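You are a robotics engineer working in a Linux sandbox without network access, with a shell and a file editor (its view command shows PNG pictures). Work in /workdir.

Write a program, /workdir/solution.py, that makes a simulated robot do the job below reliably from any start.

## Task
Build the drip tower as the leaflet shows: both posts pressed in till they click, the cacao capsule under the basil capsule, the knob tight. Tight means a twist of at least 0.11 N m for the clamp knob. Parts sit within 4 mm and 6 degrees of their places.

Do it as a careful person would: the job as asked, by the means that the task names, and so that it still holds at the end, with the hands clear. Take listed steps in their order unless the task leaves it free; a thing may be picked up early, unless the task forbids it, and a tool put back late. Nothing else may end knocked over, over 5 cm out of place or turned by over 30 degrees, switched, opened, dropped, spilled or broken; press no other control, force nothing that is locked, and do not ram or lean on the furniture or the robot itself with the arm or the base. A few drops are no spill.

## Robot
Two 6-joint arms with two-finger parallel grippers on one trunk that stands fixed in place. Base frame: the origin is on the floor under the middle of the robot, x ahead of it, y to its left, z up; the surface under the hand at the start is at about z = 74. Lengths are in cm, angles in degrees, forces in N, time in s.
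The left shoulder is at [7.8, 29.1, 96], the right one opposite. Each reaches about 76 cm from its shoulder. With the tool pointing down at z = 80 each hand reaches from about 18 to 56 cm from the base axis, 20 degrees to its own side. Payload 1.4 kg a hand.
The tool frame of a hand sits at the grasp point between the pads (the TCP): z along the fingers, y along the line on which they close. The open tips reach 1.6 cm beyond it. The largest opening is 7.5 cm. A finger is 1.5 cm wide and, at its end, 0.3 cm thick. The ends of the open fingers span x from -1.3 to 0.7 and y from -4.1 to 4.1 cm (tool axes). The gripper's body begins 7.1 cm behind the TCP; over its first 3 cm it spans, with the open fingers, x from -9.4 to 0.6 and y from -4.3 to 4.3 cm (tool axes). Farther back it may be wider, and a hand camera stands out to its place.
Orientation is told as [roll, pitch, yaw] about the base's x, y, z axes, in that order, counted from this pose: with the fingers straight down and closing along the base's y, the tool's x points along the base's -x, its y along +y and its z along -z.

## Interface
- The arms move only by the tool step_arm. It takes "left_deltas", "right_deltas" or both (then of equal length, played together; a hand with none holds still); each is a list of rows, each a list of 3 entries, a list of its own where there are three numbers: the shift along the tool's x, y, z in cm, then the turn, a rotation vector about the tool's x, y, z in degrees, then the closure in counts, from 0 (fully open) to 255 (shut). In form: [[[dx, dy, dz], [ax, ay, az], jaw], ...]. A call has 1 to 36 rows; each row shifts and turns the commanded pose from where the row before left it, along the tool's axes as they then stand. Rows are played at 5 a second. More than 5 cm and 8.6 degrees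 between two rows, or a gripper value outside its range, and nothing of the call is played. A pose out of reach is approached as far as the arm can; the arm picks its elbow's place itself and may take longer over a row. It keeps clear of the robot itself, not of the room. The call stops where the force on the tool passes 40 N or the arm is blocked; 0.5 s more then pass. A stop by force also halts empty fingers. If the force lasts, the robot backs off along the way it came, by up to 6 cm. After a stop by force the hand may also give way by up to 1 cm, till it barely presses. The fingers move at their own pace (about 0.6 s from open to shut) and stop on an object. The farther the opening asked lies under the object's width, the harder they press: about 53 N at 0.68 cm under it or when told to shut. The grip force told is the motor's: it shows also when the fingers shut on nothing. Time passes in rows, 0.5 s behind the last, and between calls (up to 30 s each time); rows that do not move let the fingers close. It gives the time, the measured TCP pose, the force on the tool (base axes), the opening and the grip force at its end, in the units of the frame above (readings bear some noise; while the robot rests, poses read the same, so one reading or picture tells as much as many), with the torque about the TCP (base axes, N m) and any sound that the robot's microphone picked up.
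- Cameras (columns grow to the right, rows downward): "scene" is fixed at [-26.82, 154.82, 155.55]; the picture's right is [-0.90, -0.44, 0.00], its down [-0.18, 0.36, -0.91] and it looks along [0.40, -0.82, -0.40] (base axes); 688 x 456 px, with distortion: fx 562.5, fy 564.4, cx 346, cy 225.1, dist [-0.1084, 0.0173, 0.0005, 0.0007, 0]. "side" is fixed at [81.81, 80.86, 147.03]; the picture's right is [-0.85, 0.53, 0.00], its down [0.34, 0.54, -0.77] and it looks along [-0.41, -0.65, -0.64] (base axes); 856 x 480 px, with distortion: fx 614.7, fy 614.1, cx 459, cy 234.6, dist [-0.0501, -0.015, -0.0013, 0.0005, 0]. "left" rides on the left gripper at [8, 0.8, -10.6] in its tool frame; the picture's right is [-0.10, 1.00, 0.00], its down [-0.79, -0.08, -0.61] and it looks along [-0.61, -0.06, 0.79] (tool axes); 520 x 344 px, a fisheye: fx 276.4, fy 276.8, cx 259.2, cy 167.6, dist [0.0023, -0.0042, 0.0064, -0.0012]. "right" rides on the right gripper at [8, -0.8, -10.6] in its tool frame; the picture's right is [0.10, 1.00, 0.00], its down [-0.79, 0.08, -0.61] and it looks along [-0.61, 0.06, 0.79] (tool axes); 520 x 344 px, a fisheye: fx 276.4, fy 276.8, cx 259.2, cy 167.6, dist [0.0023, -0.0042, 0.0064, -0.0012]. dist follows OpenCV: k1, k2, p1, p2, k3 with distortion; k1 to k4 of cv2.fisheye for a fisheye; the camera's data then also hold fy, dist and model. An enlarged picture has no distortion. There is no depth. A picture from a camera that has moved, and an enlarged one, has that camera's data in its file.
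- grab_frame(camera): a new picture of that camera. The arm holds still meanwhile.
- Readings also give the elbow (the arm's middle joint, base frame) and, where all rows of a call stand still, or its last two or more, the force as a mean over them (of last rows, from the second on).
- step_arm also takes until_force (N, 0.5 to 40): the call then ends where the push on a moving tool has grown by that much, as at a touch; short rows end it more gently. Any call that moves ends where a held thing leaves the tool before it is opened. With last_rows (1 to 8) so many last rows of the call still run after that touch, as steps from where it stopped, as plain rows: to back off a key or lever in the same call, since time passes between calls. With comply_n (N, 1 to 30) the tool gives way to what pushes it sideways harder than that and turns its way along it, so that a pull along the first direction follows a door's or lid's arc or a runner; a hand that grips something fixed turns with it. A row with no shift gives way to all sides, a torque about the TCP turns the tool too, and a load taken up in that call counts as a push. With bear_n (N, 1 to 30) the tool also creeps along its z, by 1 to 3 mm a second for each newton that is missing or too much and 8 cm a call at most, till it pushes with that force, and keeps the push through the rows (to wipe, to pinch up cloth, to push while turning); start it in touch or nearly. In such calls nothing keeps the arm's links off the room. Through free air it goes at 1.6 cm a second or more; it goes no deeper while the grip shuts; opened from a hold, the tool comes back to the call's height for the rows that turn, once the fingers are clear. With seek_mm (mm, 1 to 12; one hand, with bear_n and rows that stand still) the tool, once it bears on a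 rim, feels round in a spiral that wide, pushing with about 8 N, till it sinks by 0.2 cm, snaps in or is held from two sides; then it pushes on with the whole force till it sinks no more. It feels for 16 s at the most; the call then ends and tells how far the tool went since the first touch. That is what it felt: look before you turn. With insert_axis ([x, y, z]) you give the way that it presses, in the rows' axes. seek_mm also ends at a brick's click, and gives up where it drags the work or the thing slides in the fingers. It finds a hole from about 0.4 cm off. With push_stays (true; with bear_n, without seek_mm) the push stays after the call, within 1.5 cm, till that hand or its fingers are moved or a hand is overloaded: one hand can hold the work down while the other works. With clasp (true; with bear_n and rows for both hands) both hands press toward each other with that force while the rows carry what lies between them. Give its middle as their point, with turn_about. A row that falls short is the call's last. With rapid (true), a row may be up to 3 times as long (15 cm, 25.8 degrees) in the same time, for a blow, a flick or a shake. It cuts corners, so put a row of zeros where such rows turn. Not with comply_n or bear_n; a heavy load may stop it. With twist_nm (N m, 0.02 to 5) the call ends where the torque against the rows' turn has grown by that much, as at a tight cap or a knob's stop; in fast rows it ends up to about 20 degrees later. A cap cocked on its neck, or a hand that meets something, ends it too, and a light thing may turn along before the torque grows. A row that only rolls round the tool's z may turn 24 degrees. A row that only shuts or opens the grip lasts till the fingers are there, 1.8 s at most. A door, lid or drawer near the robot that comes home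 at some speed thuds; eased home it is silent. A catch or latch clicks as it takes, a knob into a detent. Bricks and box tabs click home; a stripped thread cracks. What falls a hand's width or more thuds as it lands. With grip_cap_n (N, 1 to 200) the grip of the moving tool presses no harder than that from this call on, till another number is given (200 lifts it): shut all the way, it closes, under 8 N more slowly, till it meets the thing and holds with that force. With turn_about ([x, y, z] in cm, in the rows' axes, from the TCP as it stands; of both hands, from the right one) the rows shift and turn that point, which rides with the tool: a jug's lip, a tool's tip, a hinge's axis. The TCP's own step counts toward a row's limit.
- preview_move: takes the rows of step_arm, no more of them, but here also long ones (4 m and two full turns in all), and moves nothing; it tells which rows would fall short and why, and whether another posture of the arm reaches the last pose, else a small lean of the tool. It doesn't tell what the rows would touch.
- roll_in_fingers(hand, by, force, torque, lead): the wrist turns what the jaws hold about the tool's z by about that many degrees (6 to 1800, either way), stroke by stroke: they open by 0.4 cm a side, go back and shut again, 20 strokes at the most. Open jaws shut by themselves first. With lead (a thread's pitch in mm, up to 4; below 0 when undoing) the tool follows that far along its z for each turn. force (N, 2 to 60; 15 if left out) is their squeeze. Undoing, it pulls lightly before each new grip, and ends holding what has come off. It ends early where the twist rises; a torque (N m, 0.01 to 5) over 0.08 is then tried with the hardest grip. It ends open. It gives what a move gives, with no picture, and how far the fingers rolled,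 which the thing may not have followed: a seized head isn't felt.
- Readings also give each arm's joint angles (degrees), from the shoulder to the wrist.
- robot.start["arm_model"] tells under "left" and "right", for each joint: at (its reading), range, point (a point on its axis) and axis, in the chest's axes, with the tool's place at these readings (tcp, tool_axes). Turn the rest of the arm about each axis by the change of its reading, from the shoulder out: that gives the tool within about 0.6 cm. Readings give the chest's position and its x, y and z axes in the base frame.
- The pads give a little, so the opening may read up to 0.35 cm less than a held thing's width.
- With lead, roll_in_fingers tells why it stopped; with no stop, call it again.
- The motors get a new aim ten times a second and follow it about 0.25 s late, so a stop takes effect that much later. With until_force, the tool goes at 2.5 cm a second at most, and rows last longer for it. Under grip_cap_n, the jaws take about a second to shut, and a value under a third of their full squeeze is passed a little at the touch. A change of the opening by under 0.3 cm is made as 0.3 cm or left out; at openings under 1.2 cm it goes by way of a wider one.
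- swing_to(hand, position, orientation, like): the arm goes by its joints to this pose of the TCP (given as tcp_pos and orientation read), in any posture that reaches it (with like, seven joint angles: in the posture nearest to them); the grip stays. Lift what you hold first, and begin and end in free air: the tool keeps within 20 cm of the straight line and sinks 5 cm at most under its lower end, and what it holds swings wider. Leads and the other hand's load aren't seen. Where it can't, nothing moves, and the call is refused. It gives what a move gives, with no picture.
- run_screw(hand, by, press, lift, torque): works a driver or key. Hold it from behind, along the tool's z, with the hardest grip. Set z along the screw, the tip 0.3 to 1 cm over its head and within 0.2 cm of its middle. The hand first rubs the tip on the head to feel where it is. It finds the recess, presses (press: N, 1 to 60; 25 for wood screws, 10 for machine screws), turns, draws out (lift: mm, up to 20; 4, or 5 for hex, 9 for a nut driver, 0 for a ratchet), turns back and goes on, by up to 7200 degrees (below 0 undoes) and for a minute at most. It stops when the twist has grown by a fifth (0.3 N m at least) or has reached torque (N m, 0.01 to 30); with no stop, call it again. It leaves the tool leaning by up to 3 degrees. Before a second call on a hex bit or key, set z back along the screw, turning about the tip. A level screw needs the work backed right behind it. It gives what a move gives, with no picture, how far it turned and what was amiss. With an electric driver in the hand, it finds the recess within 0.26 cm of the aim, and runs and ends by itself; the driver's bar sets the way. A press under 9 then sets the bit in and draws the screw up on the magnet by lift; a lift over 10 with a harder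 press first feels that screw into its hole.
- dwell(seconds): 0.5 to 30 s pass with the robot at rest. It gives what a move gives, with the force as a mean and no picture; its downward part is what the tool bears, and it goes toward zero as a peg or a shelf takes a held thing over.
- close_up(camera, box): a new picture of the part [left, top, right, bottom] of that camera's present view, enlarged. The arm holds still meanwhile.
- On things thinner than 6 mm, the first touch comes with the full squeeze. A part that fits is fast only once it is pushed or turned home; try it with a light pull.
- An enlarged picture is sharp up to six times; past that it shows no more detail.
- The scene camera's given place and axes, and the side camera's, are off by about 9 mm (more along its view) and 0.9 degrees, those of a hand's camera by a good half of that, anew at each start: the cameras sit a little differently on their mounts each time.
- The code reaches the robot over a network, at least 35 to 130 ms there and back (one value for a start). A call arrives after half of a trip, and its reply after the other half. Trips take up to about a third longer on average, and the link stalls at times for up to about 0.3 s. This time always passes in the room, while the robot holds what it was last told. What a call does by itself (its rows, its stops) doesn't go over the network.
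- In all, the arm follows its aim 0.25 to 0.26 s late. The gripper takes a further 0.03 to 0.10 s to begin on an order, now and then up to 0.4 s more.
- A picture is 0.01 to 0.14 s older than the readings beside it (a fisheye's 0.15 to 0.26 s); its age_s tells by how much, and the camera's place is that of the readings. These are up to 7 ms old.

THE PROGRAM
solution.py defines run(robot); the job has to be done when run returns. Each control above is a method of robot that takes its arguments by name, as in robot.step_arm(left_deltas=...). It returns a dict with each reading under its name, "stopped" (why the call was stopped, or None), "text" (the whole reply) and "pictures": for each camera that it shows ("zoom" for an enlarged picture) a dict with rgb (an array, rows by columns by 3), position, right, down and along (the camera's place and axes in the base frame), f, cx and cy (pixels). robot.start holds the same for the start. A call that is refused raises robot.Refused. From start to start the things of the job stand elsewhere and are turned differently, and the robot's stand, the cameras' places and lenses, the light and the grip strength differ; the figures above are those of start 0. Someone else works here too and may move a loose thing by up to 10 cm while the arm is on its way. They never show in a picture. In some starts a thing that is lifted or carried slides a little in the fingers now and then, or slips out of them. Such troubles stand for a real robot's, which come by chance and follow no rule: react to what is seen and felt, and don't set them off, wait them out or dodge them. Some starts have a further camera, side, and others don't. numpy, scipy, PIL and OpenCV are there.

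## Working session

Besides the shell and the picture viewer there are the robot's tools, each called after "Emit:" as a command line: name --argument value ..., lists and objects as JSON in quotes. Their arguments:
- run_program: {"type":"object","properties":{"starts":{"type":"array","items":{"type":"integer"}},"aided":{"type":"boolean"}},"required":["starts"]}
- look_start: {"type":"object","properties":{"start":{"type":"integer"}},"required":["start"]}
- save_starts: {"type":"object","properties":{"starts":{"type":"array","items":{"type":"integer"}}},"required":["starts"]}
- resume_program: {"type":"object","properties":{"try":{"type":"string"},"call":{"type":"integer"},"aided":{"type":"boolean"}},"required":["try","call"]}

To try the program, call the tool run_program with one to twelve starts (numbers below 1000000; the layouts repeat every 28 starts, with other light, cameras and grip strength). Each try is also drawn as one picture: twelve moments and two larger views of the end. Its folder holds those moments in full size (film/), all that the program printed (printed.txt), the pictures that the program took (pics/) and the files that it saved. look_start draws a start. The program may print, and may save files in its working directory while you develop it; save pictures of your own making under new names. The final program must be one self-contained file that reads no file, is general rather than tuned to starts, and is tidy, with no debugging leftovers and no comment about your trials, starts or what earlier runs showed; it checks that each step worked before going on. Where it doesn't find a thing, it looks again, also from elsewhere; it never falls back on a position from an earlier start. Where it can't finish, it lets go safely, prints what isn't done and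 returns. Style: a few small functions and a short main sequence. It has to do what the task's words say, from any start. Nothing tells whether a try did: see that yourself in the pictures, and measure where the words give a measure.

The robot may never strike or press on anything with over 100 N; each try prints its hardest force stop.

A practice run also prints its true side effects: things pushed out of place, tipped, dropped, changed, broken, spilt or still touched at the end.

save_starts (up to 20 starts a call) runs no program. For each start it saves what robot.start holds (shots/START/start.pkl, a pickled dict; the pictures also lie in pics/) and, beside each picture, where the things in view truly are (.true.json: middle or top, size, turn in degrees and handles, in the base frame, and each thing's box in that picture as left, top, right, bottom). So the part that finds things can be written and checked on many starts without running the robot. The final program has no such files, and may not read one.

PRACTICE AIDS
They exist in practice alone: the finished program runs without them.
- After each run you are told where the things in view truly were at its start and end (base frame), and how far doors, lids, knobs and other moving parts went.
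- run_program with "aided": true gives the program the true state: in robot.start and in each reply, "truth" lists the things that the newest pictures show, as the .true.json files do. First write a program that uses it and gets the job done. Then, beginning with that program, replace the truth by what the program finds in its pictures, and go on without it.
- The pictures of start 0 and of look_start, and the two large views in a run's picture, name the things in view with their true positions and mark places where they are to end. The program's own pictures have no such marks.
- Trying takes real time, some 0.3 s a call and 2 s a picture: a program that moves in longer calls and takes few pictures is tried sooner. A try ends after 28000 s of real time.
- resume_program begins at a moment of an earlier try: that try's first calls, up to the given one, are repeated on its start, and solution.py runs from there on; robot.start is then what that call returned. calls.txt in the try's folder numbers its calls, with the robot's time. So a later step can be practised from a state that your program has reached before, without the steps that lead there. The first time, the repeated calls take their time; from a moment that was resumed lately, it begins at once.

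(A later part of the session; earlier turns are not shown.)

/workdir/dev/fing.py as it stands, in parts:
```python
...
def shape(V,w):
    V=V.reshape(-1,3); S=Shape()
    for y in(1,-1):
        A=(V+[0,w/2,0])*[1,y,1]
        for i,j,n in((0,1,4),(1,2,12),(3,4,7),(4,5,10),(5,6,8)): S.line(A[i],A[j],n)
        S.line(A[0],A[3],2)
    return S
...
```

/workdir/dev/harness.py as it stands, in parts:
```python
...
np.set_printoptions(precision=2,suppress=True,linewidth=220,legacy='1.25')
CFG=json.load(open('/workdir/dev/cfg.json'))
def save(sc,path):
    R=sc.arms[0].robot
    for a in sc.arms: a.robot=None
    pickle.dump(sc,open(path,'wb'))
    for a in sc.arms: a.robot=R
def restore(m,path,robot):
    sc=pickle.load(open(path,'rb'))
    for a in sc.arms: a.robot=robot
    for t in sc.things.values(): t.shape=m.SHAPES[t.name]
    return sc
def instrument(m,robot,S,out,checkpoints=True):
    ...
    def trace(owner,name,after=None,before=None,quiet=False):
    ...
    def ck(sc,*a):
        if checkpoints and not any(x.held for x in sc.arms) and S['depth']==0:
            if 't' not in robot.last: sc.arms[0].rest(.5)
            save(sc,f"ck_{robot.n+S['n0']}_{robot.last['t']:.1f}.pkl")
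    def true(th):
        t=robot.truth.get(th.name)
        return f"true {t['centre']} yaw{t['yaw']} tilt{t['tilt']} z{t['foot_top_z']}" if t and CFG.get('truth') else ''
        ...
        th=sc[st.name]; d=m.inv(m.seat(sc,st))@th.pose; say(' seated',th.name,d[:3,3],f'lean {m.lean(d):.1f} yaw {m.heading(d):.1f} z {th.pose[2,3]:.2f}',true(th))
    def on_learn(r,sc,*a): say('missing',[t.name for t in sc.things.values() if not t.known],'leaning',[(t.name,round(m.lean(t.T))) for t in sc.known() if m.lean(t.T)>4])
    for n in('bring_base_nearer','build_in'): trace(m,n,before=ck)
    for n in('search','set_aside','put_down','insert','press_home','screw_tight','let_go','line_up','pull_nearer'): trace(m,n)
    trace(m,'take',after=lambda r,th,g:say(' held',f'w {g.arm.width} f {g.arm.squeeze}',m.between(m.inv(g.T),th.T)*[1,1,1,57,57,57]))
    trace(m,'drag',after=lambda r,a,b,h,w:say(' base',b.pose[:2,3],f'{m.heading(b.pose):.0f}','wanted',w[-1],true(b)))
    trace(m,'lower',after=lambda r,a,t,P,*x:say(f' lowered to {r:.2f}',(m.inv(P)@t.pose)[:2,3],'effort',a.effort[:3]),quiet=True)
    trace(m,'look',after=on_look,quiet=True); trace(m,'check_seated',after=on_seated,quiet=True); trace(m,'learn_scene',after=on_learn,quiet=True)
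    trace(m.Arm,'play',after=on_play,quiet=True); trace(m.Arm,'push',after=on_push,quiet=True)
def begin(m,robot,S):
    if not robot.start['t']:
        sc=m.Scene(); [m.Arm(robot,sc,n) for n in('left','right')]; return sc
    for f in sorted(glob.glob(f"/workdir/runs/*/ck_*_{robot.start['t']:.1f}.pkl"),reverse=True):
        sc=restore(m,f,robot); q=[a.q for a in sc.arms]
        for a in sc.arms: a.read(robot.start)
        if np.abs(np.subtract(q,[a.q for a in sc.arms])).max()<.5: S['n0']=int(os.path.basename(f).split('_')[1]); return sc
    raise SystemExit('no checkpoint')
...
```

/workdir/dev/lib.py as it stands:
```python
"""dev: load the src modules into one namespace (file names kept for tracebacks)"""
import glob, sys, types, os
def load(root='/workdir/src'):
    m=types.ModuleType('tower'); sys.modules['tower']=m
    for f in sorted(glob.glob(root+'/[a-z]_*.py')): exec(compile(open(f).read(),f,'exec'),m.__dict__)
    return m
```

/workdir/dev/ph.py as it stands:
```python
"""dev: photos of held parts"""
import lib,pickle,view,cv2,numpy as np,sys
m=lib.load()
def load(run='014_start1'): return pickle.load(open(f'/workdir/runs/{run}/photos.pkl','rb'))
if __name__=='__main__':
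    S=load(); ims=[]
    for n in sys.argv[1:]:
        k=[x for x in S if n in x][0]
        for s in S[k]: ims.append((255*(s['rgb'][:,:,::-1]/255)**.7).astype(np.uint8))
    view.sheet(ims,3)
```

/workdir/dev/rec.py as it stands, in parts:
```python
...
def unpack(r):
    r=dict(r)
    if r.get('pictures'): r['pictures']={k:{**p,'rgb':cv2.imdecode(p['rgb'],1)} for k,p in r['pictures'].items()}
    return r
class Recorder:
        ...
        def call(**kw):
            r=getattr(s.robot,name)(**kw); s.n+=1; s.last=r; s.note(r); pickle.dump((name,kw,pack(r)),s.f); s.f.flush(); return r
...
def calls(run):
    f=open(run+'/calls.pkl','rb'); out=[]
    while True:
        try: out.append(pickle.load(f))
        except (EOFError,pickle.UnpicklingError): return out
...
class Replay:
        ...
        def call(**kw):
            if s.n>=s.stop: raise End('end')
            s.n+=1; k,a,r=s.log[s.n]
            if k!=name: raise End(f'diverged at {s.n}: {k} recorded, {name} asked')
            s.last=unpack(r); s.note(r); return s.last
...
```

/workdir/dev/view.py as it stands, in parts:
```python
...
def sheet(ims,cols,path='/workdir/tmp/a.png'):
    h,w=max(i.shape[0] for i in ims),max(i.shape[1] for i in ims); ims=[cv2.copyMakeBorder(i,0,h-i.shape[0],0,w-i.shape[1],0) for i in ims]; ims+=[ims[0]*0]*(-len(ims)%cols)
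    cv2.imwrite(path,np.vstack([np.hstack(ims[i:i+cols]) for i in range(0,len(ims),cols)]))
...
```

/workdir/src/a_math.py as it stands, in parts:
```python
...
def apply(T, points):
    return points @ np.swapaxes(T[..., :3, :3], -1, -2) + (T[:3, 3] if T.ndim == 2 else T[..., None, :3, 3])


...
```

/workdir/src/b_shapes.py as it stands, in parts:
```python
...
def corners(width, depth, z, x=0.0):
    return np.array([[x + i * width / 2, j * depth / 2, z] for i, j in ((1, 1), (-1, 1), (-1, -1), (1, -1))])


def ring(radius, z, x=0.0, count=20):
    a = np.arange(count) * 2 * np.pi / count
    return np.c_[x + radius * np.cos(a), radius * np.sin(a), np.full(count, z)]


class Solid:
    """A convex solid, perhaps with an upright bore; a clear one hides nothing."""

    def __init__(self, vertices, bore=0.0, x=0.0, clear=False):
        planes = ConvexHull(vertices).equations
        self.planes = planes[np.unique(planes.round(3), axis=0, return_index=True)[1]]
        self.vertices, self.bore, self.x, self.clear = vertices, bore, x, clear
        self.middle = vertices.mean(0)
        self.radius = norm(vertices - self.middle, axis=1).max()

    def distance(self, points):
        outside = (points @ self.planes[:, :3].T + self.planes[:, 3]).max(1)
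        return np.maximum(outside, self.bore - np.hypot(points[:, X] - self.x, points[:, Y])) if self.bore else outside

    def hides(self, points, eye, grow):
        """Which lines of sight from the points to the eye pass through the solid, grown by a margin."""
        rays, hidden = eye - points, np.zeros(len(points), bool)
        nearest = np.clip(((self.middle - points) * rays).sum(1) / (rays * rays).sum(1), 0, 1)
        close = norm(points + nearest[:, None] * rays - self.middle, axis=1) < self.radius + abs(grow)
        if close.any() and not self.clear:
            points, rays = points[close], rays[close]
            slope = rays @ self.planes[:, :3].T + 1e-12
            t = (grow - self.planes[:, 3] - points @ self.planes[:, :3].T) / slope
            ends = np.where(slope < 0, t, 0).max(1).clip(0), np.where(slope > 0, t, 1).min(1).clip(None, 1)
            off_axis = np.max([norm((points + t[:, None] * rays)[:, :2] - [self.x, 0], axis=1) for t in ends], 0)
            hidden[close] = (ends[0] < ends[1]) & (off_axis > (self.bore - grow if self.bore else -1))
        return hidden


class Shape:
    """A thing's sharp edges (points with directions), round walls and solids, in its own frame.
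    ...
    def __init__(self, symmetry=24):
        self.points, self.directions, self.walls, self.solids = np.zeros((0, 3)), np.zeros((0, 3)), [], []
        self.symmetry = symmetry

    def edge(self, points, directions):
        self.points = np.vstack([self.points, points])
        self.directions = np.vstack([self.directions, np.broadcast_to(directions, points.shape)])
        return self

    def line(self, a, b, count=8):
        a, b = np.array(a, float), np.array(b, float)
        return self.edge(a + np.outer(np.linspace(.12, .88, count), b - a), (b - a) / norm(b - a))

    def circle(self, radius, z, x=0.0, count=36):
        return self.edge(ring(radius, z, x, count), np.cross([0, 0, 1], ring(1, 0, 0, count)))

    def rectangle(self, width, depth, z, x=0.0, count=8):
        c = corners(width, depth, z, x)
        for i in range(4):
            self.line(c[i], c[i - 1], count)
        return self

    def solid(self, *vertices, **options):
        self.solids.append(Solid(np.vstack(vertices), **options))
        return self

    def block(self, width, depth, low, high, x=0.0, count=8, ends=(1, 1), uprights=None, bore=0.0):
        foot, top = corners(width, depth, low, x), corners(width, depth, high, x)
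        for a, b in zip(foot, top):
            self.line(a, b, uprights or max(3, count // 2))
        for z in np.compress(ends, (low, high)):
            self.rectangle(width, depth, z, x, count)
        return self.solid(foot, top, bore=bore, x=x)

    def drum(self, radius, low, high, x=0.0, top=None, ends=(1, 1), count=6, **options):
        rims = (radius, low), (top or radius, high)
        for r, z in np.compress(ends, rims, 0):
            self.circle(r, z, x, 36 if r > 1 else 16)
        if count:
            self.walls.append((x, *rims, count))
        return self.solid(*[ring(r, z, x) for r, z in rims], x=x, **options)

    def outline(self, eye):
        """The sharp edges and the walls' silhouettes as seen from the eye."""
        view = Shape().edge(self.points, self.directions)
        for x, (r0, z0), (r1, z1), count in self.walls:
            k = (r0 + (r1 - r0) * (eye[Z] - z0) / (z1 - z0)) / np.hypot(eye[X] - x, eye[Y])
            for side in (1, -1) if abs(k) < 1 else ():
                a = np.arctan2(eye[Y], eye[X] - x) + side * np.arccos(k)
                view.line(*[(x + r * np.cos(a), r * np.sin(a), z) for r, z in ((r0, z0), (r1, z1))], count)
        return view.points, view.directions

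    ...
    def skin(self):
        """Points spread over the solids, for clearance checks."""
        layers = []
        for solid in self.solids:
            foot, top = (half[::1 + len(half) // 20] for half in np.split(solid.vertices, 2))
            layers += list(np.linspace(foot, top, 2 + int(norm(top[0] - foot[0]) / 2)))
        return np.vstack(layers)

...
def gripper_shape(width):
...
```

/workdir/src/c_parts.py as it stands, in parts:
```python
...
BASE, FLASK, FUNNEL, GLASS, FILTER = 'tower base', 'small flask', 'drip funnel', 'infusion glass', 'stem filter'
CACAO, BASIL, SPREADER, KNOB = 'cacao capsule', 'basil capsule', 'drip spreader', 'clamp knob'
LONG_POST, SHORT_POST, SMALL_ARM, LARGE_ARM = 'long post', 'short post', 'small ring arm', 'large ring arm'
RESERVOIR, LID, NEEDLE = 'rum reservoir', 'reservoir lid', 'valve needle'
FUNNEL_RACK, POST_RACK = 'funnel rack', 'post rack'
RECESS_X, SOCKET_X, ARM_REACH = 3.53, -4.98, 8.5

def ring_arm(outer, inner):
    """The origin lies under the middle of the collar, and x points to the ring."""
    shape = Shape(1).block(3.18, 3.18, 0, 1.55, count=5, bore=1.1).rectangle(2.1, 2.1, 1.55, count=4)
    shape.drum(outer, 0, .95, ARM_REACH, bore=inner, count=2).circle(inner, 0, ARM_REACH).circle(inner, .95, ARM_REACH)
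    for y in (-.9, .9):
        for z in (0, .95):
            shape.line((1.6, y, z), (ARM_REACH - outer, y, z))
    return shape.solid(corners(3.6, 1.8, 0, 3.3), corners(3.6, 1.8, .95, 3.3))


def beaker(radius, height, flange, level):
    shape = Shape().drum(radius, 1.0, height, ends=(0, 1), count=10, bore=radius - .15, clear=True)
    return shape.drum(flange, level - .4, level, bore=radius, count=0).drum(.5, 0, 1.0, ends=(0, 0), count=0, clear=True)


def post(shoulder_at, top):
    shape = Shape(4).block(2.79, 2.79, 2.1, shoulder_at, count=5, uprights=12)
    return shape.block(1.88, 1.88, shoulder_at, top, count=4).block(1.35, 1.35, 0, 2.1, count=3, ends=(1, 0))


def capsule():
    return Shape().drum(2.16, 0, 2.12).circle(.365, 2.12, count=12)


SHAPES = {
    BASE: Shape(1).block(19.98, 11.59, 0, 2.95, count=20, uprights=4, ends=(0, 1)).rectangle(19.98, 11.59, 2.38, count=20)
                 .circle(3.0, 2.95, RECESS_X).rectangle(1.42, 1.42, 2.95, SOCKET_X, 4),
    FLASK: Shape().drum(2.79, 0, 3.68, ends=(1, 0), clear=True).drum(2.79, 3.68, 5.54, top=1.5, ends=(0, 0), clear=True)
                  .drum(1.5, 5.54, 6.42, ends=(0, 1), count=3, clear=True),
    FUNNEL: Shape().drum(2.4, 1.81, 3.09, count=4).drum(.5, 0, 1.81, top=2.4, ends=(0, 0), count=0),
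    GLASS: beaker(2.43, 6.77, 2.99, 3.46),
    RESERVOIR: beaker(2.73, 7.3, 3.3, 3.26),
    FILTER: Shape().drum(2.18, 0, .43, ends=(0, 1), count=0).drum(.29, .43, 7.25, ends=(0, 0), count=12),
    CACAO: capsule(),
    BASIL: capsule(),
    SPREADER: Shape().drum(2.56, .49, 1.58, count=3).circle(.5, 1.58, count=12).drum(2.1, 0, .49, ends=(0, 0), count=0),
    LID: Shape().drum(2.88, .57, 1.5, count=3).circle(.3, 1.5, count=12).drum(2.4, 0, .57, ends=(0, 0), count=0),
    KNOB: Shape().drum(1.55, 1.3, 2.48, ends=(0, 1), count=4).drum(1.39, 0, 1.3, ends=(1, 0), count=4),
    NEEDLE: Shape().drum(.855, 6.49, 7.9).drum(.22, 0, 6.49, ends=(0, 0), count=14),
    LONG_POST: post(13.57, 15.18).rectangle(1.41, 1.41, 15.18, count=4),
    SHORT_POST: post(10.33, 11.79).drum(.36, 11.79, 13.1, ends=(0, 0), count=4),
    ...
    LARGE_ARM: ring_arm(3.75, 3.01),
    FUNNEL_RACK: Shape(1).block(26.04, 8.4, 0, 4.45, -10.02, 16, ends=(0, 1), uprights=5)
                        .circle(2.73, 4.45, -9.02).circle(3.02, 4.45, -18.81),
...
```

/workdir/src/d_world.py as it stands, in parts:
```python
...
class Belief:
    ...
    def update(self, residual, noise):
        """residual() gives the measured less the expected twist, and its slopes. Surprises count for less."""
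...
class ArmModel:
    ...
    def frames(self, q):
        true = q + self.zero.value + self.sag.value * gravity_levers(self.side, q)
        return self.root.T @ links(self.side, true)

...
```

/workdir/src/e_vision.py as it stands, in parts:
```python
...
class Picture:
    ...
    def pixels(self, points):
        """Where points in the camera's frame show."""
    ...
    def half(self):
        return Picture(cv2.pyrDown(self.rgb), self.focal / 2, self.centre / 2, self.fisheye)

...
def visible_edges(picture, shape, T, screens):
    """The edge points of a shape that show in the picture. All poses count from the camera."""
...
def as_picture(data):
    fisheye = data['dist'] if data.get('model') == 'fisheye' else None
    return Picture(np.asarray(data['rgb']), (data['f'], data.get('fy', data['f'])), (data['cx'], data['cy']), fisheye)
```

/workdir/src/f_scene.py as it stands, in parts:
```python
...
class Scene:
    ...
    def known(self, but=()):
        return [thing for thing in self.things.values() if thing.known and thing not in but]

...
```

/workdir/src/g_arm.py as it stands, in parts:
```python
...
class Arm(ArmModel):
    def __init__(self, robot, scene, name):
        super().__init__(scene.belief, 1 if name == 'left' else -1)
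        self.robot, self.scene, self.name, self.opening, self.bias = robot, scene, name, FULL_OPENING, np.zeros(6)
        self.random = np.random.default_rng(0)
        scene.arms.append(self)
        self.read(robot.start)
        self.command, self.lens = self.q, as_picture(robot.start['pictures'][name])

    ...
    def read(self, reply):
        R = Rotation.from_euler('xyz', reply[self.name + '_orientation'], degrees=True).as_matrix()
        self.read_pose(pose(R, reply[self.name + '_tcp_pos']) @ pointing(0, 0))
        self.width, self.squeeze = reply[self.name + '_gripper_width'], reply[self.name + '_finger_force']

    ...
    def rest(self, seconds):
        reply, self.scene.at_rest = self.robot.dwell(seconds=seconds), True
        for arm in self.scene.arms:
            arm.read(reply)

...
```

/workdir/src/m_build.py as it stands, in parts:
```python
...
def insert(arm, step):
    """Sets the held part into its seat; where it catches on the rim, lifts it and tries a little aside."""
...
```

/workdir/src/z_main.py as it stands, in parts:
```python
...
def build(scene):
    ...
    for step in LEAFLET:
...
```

View /workdir/tmp/a.png

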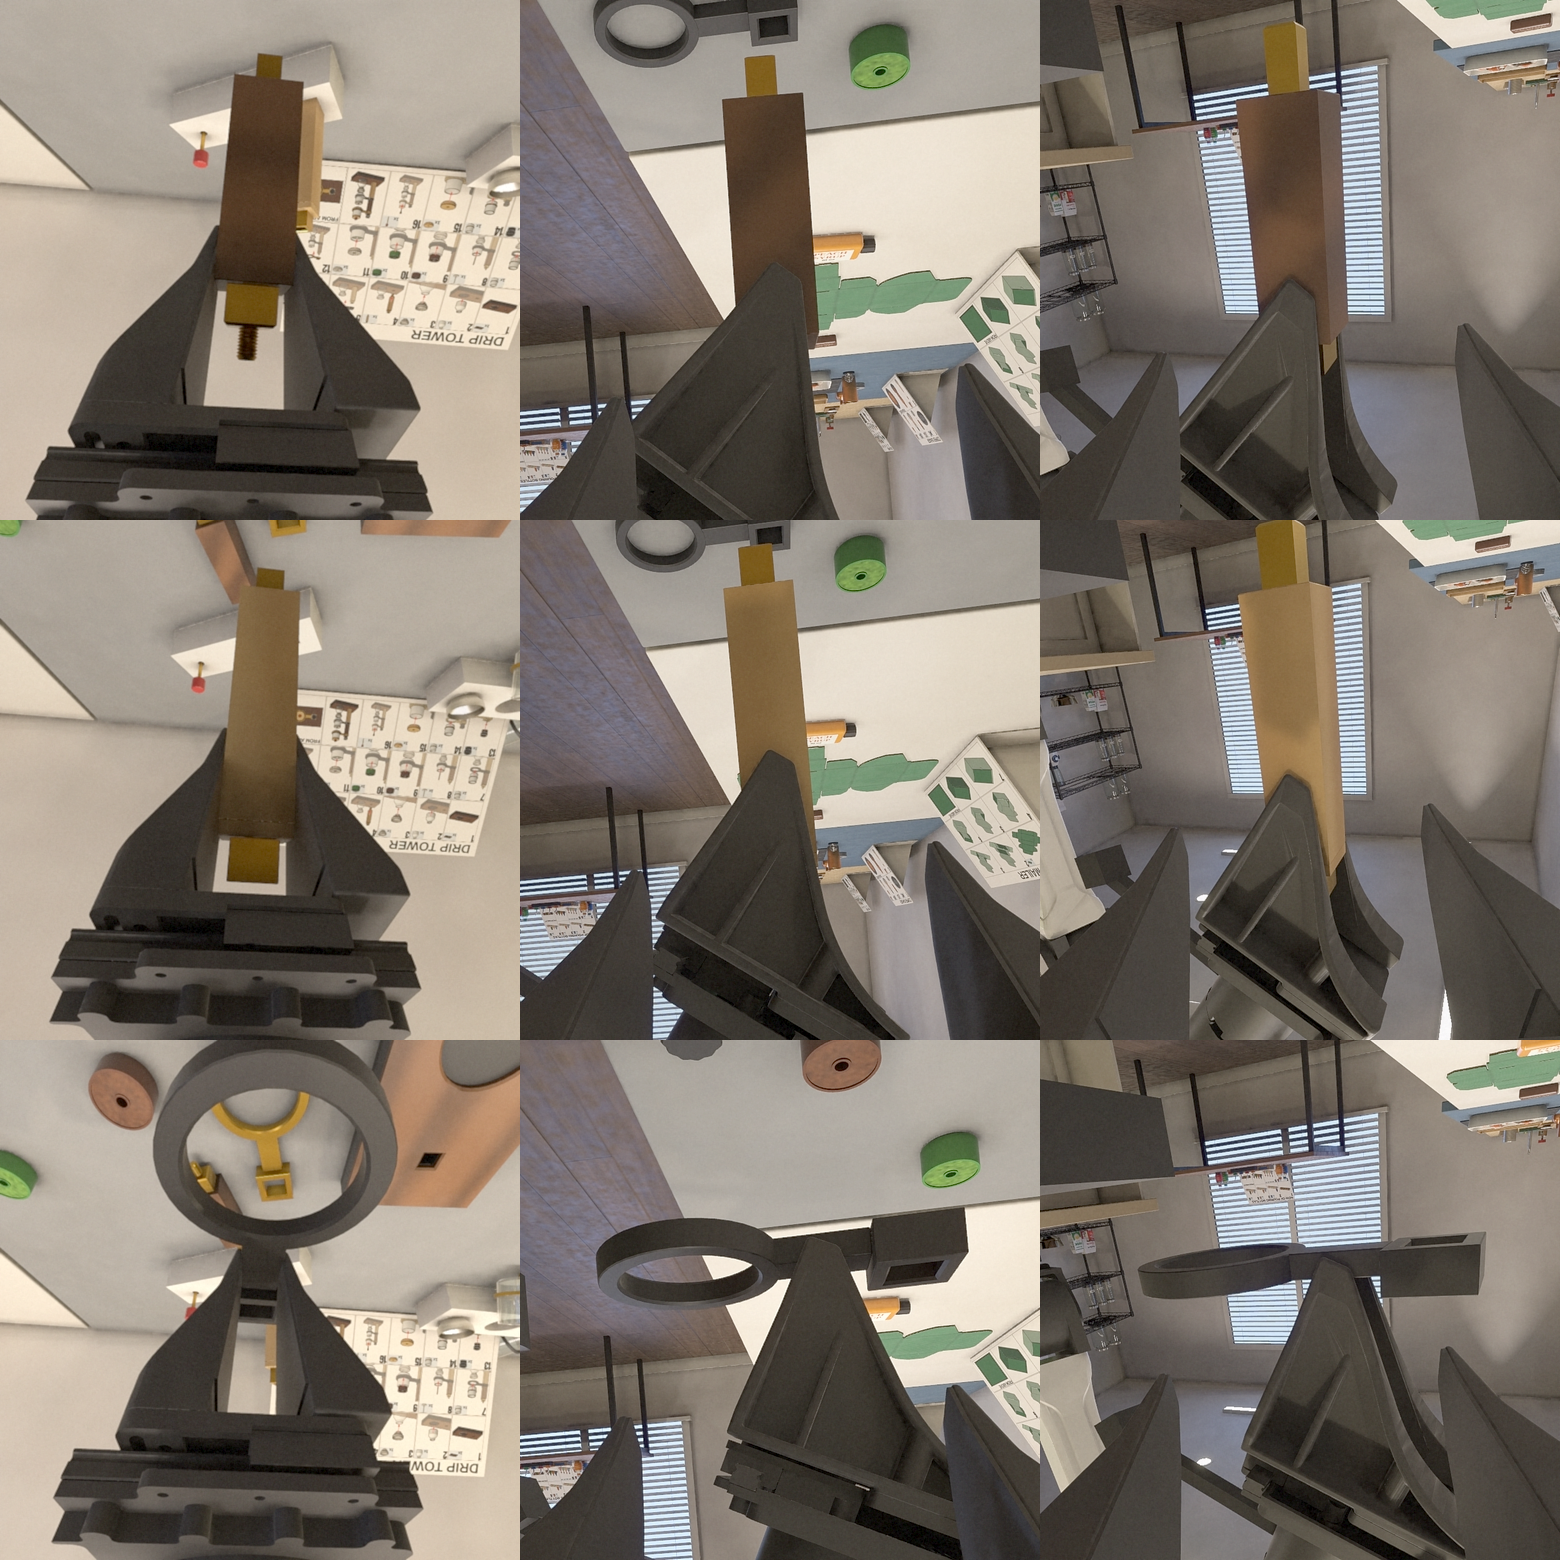

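```bash
cd /workdir/dev; python3 - <<'E'
import json,glob,collections
D=collections.defaultdict(set)
for f in glob.glob('/workdir/shots/*/pics/*.true.json'):
    d=json.load(open(f)); d=d if isinstance(d,list) else d.get('things',d)
    for t in d:
        if t.get('tilt',0)==0: D[t['name']].add((tuple(t['size']),tuple(t.get('foot_top_z',()))))
for k,v in D.items(): print(k,sorted(v)[:4])
E
cat > ph3.py <<'E'
"""dev: side view of a part, unrolled to its middle plane, with a mm grid"""
from ph import *
def plane(s,R,H,k=60,z0=-.4):
    p=m.Picture(s['rgb'],s['f'],s['c']); T=s['T']; eye=m.inv(T)[:3,3]; a=np.arctan2(eye[1],eye[0])+np.pi/2
    r,z=np.meshgrid(np.arange(-R*k,R*k)/k,z0+np.arange(int((H-z0)*k))[::-1]/k); P=np.stack([r*np.cos(a),r*np.sin(a),z],-1)
    uv=p.pixels(m.apply(T,P.reshape(-1,3))).reshape(*r.shape,2).astype(np.float32)
    im=cv2.remap((255*(s['rgb'][:,:,::-1]/255)**.7).astype(np.uint8),uv[...,0],uv[...,1],cv2.INTER_CUBIC)
    for x in np.arange(-int(R),int(R)+.1,1):
        for y in np.arange(0,H,1):
            c=(int((x+R)*k),int((H-y)*k)); cv2.drawMarker(im,c,(255,0,255),cv2.MARKER_CROSS,7)
    cv2.putText(im,f'el {np.degrees(np.arctan2(eye[2]-H/2,np.hypot(*eye[:2]))):.0f} d{np.hypot(*eye[:2]):.0f}',(3,14),0,.5,(255,0,0))
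    return im
if __name__=='__main__':
    S=load(); view.sheet([plane(S[n][2],3.4,7.8,75) for n in(m.FLASK,m.GLASS,m.FILTER)]+[plane(S[n][2],3.4,3,75) for n in(m.CACAO,m.SPREADER,m.KNOB)],3)
E
python3 ph3.py
```

```text
tower base [((20.0, 11.6, 3.0), (74.0, 77.0))]
small flask [((5.8, 5.8, 6.5), (74.0, 80.5))]
drip funnel [((5.0, 5.0, 3.1), (77.6, 80.7))]
small ring arm [((13.6, 7.0, 1.6), (74.0, 75.6))]
large ring arm [((13.9, 7.6, 1.6), (74.0, 75.6))]
infusion glass [((6.0, 6.0, 6.9), (74.0, 80.9))]
stem filter [((4.4, 4.4, 7.3), (74.0, 81.3))]
cacao capsule [((4.4, 4.4, 2.2), (74.0, 76.1))]
basil capsule [((4.4, 4.4, 2.2), (74.0, 76.1))]
drip spreader [((5.3, 5.3, 1.6), (74.0, 75.6))]
rum reservoir [((6.6, 6.6, 7.4), (74.0, 81.4))]
reservoir lid [((5.8, 5.8, 1.6), (74.0, 75.6))]
long post [((2.8, 2.8, 15.2), (76.4, 91.6))]
short post [((2.8, 2.8, 13.1), (76.5, 89.6))]
clamp knob [((3.2, 3.2, 2.6), (74.0, 76.6))]
```

View /workdir/tmp/a.png

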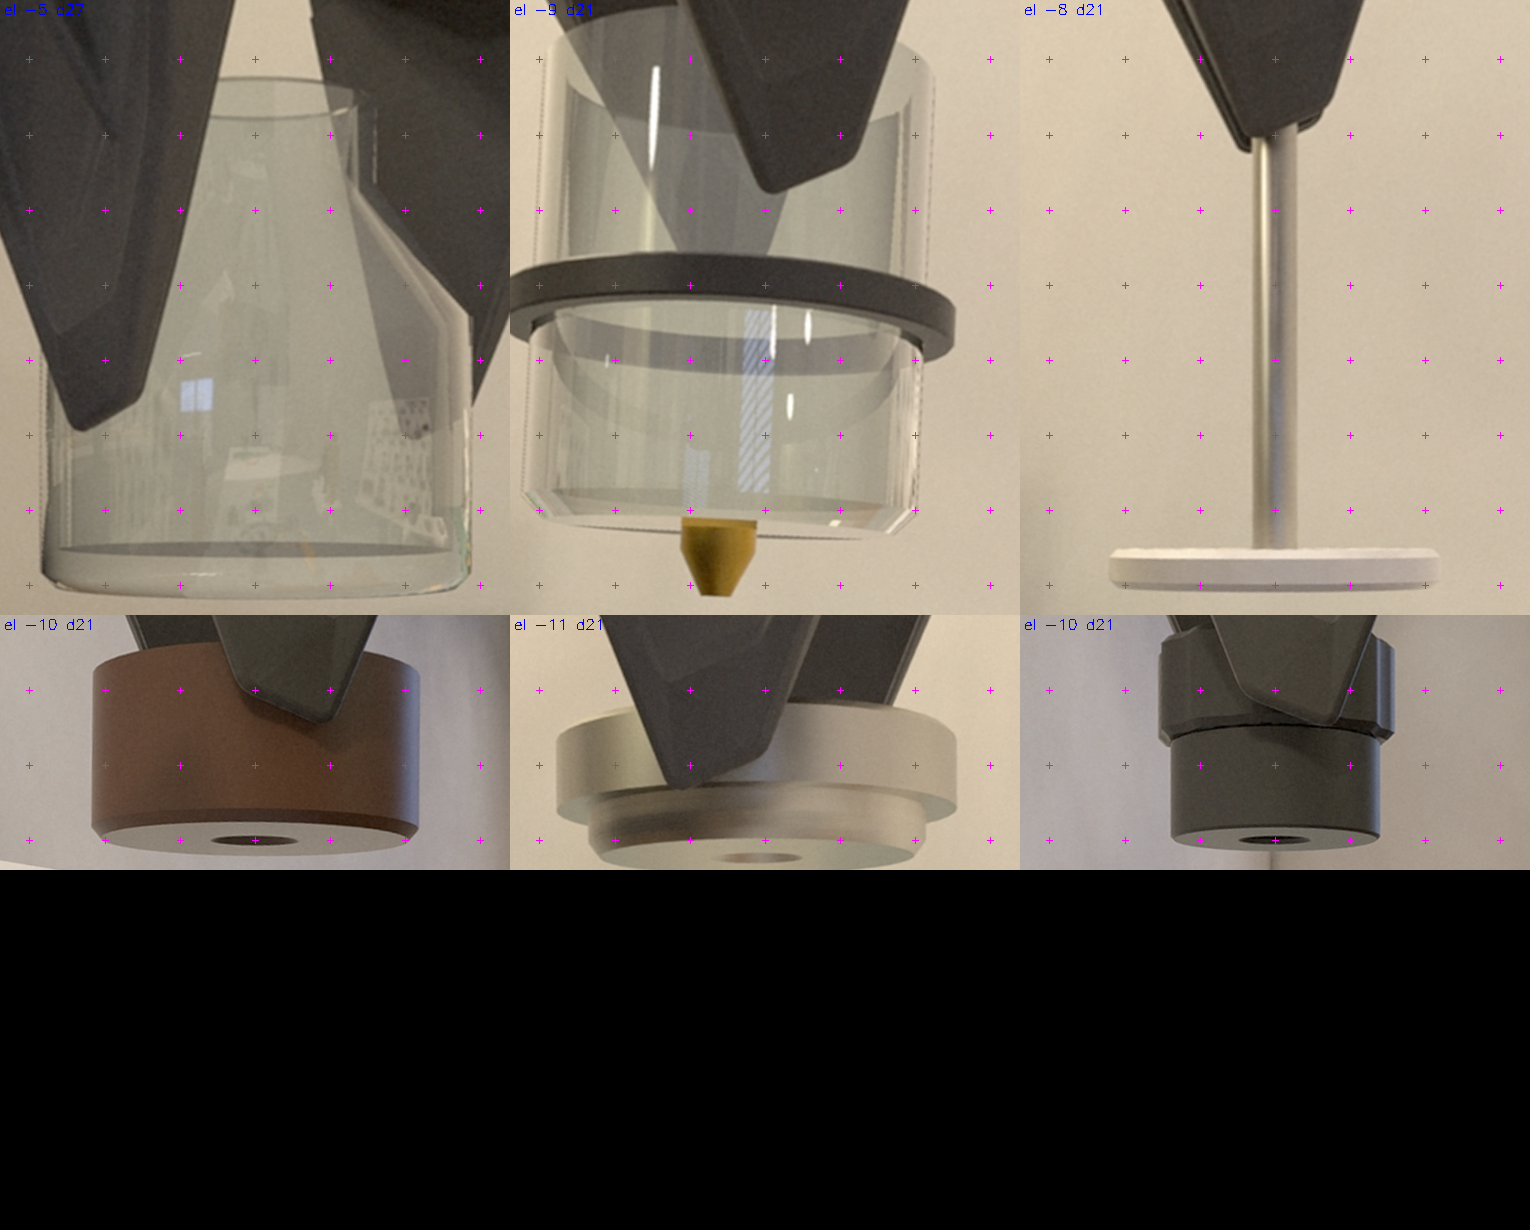

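```bash
cd /workdir/dev; export OMP_NUM_THREADS=1 OPENBLAS_NUM_THREADS=1; python3 - <<'E'
s=open('harness.py').read()
s=s.replace("    trace(m.Arm,'play'","""    looks=open(S.get('looks','looks.pkl'),'wb')
    def on_watch(r,sc,arm,p,things):
        if sc[m.BASE].known and S['depth']:
            back=m.inv(arm.camera); pickle.dump(dict(n=robot.n+S['n0'],i=robot.n,arm=arm.name,poses={t.name:back@t.pose for t in sc.known()},held={t.name for t in sc.known() if t.holder},
                arms=[(a is arm,a.width,back@a.pose,back@a.frames(a.q)[1:3]) for a in sc.arms],fits={t.name:(f.score,f.count) for t,f in r.items()},rgb=hash(p.rgb.tobytes()[::997])),looks); looks.flush()
    trace(m.Scene,'watch',after=on_watch,quiet=True)
    trace(m.Arm,'play'""")
s=s.replace("if sc[m.BASE].known and S['depth']:","if p is S.get('snap'):").replace(",rgb=hash(p.rgb.tobytes()[::997]))",")")
s=s.replace("    trace(m.Scene,'watch'","    trace(m.Arm,'snap',after=lambda r,*a:S.update(snap=r.picture),quiet=True); trace(m.Scene,'watch'")
open('harness.py','w').write(s)
E
cat > view.py <<'E'
"""dev: view.py run call.. : overlays the present shapes on the looks at those calls (RAW=1: no overlay; FIT=name: refit first; K scale; C columns)"""
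import os,sys,glob,cv2,pickle,numpy as np
import harness as H, lib, rec
def folder(run): return glob.glob('/workdir/runs/'+run+'*')[0]
def replay(run,extra=None,src=None,log='/dev/null',looks='/dev/null',at=0,hook=None):
    run=folder(run); m=lib.load(src or run+'/src'); R=rec.Replay(run); S=dict(depth=0,n0=0,t=0,looks=looks)
    if R.start['t']: sc=H.begin(m,R,S)
    if at or not R.start['t']:
        n,f=[c for c in sorted((int(os.path.basename(f).split('_')[1]),f) for f in glob.glob(run+'/ck_*')) if c[0]<=at or not at][-1 if at else 0]
        R.n=n-S['n0']; R.last=R.log[R.n][2]; sc=H.restore(m,f,R)
    H.instrument(m,R,S,open(log,'w'),False)
    if hook: hook(m,sc,lambda:R.n+S['n0'])
    try: exec(open('/workdir/dev/'+extra).read(),{**m.__dict__,'sc':sc,'robot':R,'m':m}) if extra else m.build(sc)
    except (rec.End,m.Trouble) as e: print('replay:',repr(e))
    return m,sc
def looks(m,run,want=None):
    run=folder(run); f=open(run+'/looks.pkl','rb'); L=rec.calls(run); out={}
    while True:
        try: d=pickle.load(f)
        except EOFError: return out
        if want is None or want(d):
            d['picture']=m.as_picture(next(iter(rec.unpack(L[d['i']][2])['pictures'].values()))); out[d['n']]=d
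def screens(m,d,but):
    s=[(m.SHAPES[n],T,.04) for n,T in d['poses'].items() if n!=but]
    for own,w,T,F in d['arms']: s+=[(m.gripper_shape(round(w,1)),T,.12)]+([] if own else [(m.CAMERA_BOOM,T,.12)]+[(a,b,.12) for a,b in zip(m.LIMBS,F)])
    return s
def draw(m,d,k=1,only=None,raw=False,shape=None):
    p=d['picture']; im=cv2.resize((255*(p.rgb[:,:,::-1]/255)**.8).astype(np.uint8),None,fx=k,fy=k,interpolation=cv2.INTER_CUBIC)
    for n,T in () if raw else d['poses'].items():
        if only and n!=only: continue
        sh=shape or m.SHAPES[n]; P,_=m.visible_edges(p,sh,T,screens(m,d,n)+[(sh,T,-.03)])
        for x,y in p.pixels(m.apply(T,P)): cv2.circle(im,(int((x*k+(k-1)/2)*16),int((y*k+(k-1)/2)*16)),18,(255,0,255),-1,cv2.LINE_AA,4)
    cv2.putText(im,str(d['n']),(3,14),0,.5,(255,0,0)); return im
def sheet(ims,cols,path='/workdir/tmp/a.png'):
    h,w=max(i.shape[0] for i in ims),max(i.shape[1] for i in ims); ims=[cv2.copyMakeBorder(i,0,h-i.shape[0],0,w-i.shape[1],0) for i in ims]; ims+=[ims[0]*0]*(-len(ims)%cols)
    cv2.imwrite(path,np.vstack([np.hstack(ims[i:i+cols]) for i in range(0,len(ims),cols)]))
if __name__=='__main__':
    m=lib.load(); want=list(map(int,sys.argv[2:])); D=looks(m,sys.argv[1],lambda d:d['n'] in want)
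    sheet([draw(m,D[n],float(os.environ.get('K',1)),raw=os.environ.get('RAW')) for n in want if n in D],min(len(D),int(os.environ.get('C',3))))
E
cd ../tmp; python3 - <<'E'
import sys; sys.path.insert(0,'/workdir/dev')
import view
view.replay('013_start1',looks='/workdir/runs/013_start1/looks.pkl')
view.replay('014_start1','x_photo.py',looks='/workdir/runs/014_start1/looks.pkl')
m=view.lib.load()
for r in('013_start1','014_start1'):
    D=view.looks(m,r); print(len(D))
print([(n,list(d['fits'])[0].split()[-1]) for n,d in D.items()])
E
```

```text
replay: End('diverged at 125: dwell recorded, step_arm asked')
5
87
[(194, 'flask'), (197, 'flask'), (202, 'flask'), (210, 'flask'), (213, 'flask'), (217, 'flask'), (221, 'flask'), (231, 'funnel'), (232, 'funnel'), (235, 'funnel'), (236, 'funnel'), (239, 'glass'), (240, 'glass'), (243, 'glass'), (244, 'glass'), (249, 'glass'), (250, 'glass'), (258, 'glass'), (261, 'glass'), (264, 'glass'), (268, 'glass'), (269, 'glass'), (279, 'filter'), (282, 'filter'), (287, 'filter'), (295, 'filter'), (298, 'filter'), (301, 'filter'), (305, 'filter'), (316, 'capsule'), (319, 'capsule'), (324, 'capsule'), (332, 'capsule'), (335, 'capsule'), (338, 'capsule'), (342, 'capsule'), (353, 'spreader'), (354, 'spreader'), (357, 'spreader'), (358, 'spreader'), (363, 'spreader'), (371, 'spreader'), (374, 'spreader'), (378, 'spreader'), (382, 'spreader'), (392, 'lid'), (393, 'lid'), (397, 'knob'), (400, 'knob'), (401, 'knob'), (406, 'knob'), (414, 'knob'), (417, 'knob'), (420, 'knob'), (424, 'knob'), (435, 'reservoir'), (436, 'reservoir'), (440, 'needle'), (443, 'needle'), (448, 'needle'), (456, 'needle'), (459, 'needle'), (462, 'needle'), (466, 'needle'), (479, 'post'), (482, 'post'), (487, 'post'), (495, 'post'), (498, 'post'), (501, 'post'), (505, 'post'),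 (516, 'post'), (519, 'post'), (524, 'post'), (532, 'post'), (535, 'post'), (538, 'post'), (542, 'post'), (554, 'arm'), (557, 'arm'), (562, 'arm'), (570, 'arm'), (573, 'arm'), (576, 'arm'), (580, 'arm'), (590, 'arm'), (591, 'arm')]
```

```bash
cd /workdir; export OMP_NUM_THREADS=1 OPENBLAS_NUM_THREADS=1; python3 - <<'E'
p='dev/harness.py'; s=open(p).read()
s=s.replace("""        if checkpoints and not any(x.held for x in sc.arms) and S['depth']==0:
            if 't' not in robot.last: sc.arms[0].rest(.5)
            save(""","""        if not any(x.held for x in sc.arms) and S['depth']==0:
            if 't' not in robot.last: sc.arms[0].rest(.5)
            if checkpoints: save(""")
open(p,'w').write(s)
p='src/b_shapes.py'; s=open(p).read()
s=s.replace('''    """A convex solid, perhaps with an upright bore; a clear one hides nothing."""

    def __init__(self, vertices, bore=0.0, x=0.0, clear=False):
        planes = ConvexHull(vertices).equations
        self.planes = planes[np.unique(planes.round(3), axis=0, return_index=True)[1]]
        self.vertices, self.bore, self.x, self.clear = vertices, bore, x, clear
        self.middle = vertices.mean(0)
        self.radius = norm(vertices - self.middle, axis=1).max()
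''','''    """The convex hull of some cross-sections, perhaps with an upright bore at x."""

    def __init__(self, sections, bore=0.0, x=0.0):
        self.sections, self.vertices, self.bore, self.x = np.array(sections), np.vstack(sections), bore, x
        planes = ConvexHull(self.vertices).equations
        self.planes = planes[np.unique(planes.round(3), axis=0, return_index=True)[1]]
        self.middle = (self.vertices.min(0) + self.vertices.max(0)) / 2
        self.radius = norm(self.vertices - self.middle, axis=1).max()
''').replace("if close.any() and not self.clear:","if close.any():")
s=s.replace('''        self.points, self.directions, self.walls, self.solids = np.zeros((0, 3)), np.zeros((0, 3)), [], []
        self.symmetry = symmetry

    def edge(self, points, directions):
        self.points = np.vstack([self.points, points])
        self.directions = np.vstack([self.directions, np.broadcast_to(directions, points.shape)])
        return self
''','''        self.points, self.directions, self.faces = np.zeros((0, 3)), np.zeros((0, 3)), np.zeros((0, 2, 3))
        self.walls, self.solids, self.symmetry = [], [], symmetry

    def edge(self, points, directions, faces=0):
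        """An edge that is given the normals of its two faces shows only where it is part of the silhouette."""
        self.points = np.vstack([self.points, points])
        self.directions = np.vstack([self.directions, np.broadcast_to(directions, points.shape)])
        self.faces = np.vstack([self.faces, np.broadcast_to(faces, (len(points), 2, 3))])
        return self
''')
s=s.replace('''    def circle(self, radius, z, x=0.0, count=36):
        return self.edge(ring(radius, z, x, count), np.cross([0, 0, 1], ring(1, 0, 0, count)))
''','''    def circle(self, radius, z, x=0.0, slopes=()):
        count = 36 if radius > 1 else 16
        faces = np.stack([ring(np.sin(a), -np.cos(a), 0, count) for a in slopes], 1) if len(slopes) else 0
        return self.edge(ring(radius, z, x, count), np.cross([0, 0, 1], ring(1, 0, 0, count)), faces)
''')
s=s.replace('''    def solid(self, *vertices, **options):
        self.solids.append(Solid(np.vstack(vertices), **options))''','''    def solid(self, *sections, **options):
        self.solids.append(Solid(sections, **options))''')
a=s.index("    def drum("); b=s.index("        for x, (r0, z0)")
s=s[:a]+'''    def lathe(self, *profile, sharp=(), x=0.0, bore=0.0, pitch=.4):
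        """A round convex body; profile lists radius and z from foot to top, and sharp the rims that show as lines."""
        slopes = np.r_[0, np.arctan2(*np.diff(profile, axis=0).T[::-1]), np.pi]
        for i, (radius, z) in enumerate(profile):
            self.circle(radius, z, x, () if i in sharp else slopes[i:i + 2])
        self.walls += [(x, a, b, round((b[1] - a[1]) / pitch)) for a, b in zip(profile, profile[1:]) if b[1] - a[1] > pitch]
        return self.solid(*[ring(radius, z, x) for radius, z in profile], x=x, bore=bore)

    def outline(self, eye):
        """The edges and the walls' silhouettes as seen from the eye."""
        shows = np.einsum('nij,nj->ni', self.faces, eye - self.points).prod(1) <= 0
        view = Shape().edge(self.points[shows], self.directions[shows])
'''+s[b:]
s=s.replace('''            foot, top = (half[::1 + len(half) // 20] for half in np.split(solid.vertices, 2))
            layers += list(np.linspace(foot, top, 2 + int(norm(top[0] - foot[0]) / 2)))
        return np.vstack(layers)''','''            sections = solid.sections[:, ::1 + solid.sections.shape[1] // 20]
            for foot, top in zip(sections, sections[1:]):
                layers += list(np.linspace(foot, top, 2 + int(norm(top[0] - foot[0]) / 2)))
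        return np.unique(np.vstack(layers), axis=0)''')
open(p,'w').write(s)
p='src/c_parts.py'; s=open(p).read()
a=s.index("def ring_arm(")
s=s[:a]+'''def ring_arm(outer, inner):
    """The origin lies under the middle of the collar, and x points to the ring."""
    shape = Shape(1).block(3.18, 3.18, 0, 1.55, count=5, bore=1.1).rectangle(2.1, 2.1, 1.55, count=4)
    shape.lathe((outer, 0), (outer, .95), sharp=(0, 1), x=ARM_REACH, bore=inner)
    shape.circle(inner, 0, ARM_REACH).circle(inner, .95, ARM_REACH)
    for y in (-.9, .9):
        for z in (0, .95):
            shape.line((1.6, y, z), (ARM_REACH - outer, y, z))
    return shape.solid(corners(3.6, 1.8, 0, 3.3), corners(3.6, 1.8, .95, 3.3))


def beaker(radius, height, flange, level):
    shape = Shape().lathe((.22, 0), (.5, .65), (.5, 1.0))
    shape.lathe((radius - .3, 1.0), (radius, 1.3), (radius, height), sharp=[2], bore=0)
    return shape.lathe((flange, level), (flange, level + .4), sharp=(0, 1), bore=radius).circle(radius + .02, level + .4)


def post(shoulder_at, top):
    shape = Shape(4).block(2.79, 2.79, 2.1, shoulder_at, count=5, uprights=12)
    return shape.block(1.88, 1.88, shoulder_at, top, count=4).block(1.35, 1.35, 0, 2.1, count=3, ends=(1, 0))


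def capsule():
    return Shape().lathe((2.05, 0), (2.2, .2), (2.2, 2.2), sharp=[2]).circle(.37, 2.2)


SHAPES = {
    BASE: Shape(1).block(19.98, 11.59, 0, 2.95, count=20, uprights=4, ends=(0, 1)).rectangle(19.98, 11.59, 2.38, count=20)
                 .circle(3.0, 2.95, RECESS_X).rectangle(1.42, 1.42, 2.95, SOCKET_X, 4),
    FLASK: Shape().lathe((2.68, 0), (2.88, .2), (2.88, 3.6), (1.6, 5.35)).lathe((1.6, 5.35), (1.6, 6.5), sharp=[1]),
    FUNNEL: Shape().lathe((2.4, 1.81), (2.4, 3.09)),
    GLASS: beaker(2.62, 6.9, 3.0, 3.2),
    RESERVOIR: beaker(2.92, 7.4, 3.3, 2.9),
    FILTER: Shape().lathe((2.1, 0), (2.2, .1), (2.2, .5)).lathe((.29, .5), (.29, 7.25)),
    CACAO: capsule(),
    BASIL: capsule(),
    SPREADER: Shape().lathe((2.1, 0), (2.25, .3), (2.25, .7)).lathe((2.65, .7), (2.65, 1.5), (2.5, 1.6)).circle(.5, 1.6),
    LID: Shape().lathe((2.4, 0), (2.55, .3), (2.55, .7)).lathe((2.9, .7), (2.9, 1.5), (2.8, 1.6)).circle(.3, 1.6),
    KNOB: Shape().lathe((1.39, 0), (1.39, 1.3)).lathe((1.55, 1.3), (1.55, 2.48)),
    NEEDLE: Shape().lathe((.05, 0), (.22, .6), (.22, 6.49)).lathe((.855, 6.49), (.855, 7.9)),
    LONG_POST: post(13.57, 15.18).rectangle(1.41, 1.41, 15.18, count=4),
    SHORT_POST: post(10.33, 11.79).lathe((.36, 11.79), (.36, 13.1)),
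    SMALL_ARM: ring_arm(3.47, 2.71),
    LARGE_ARM: ring_arm(3.75, 3.01),
'''+s[s.index("    FUNNEL_RACK: Shape"):]
open(p,'w').write(s)
E
cd tmp; python3 - <<'E'
import sys; sys.path.insert(0,'/workdir/dev')
import view
view.replay('013_start1',looks='/workdir/runs/013_start1/looks.pkl')
m=view.lib.load(); D=view.looks(m,'013_start1'); print(len(D))
import ph3,numpy as np
s=lambda n:dict(rgb=D[n]['picture'].rgb,f=D[n]['picture'].focal,c=D[n]['picture'].centre,T=D[n]['poses'][m.FUNNEL])
view.sheet([ph3.plane(s(n),3.4,3.6,75,-1) for n in(376,380,381)],3)
E
```

```text
replay: Trouble('the drip funnel does not go in')
110
```

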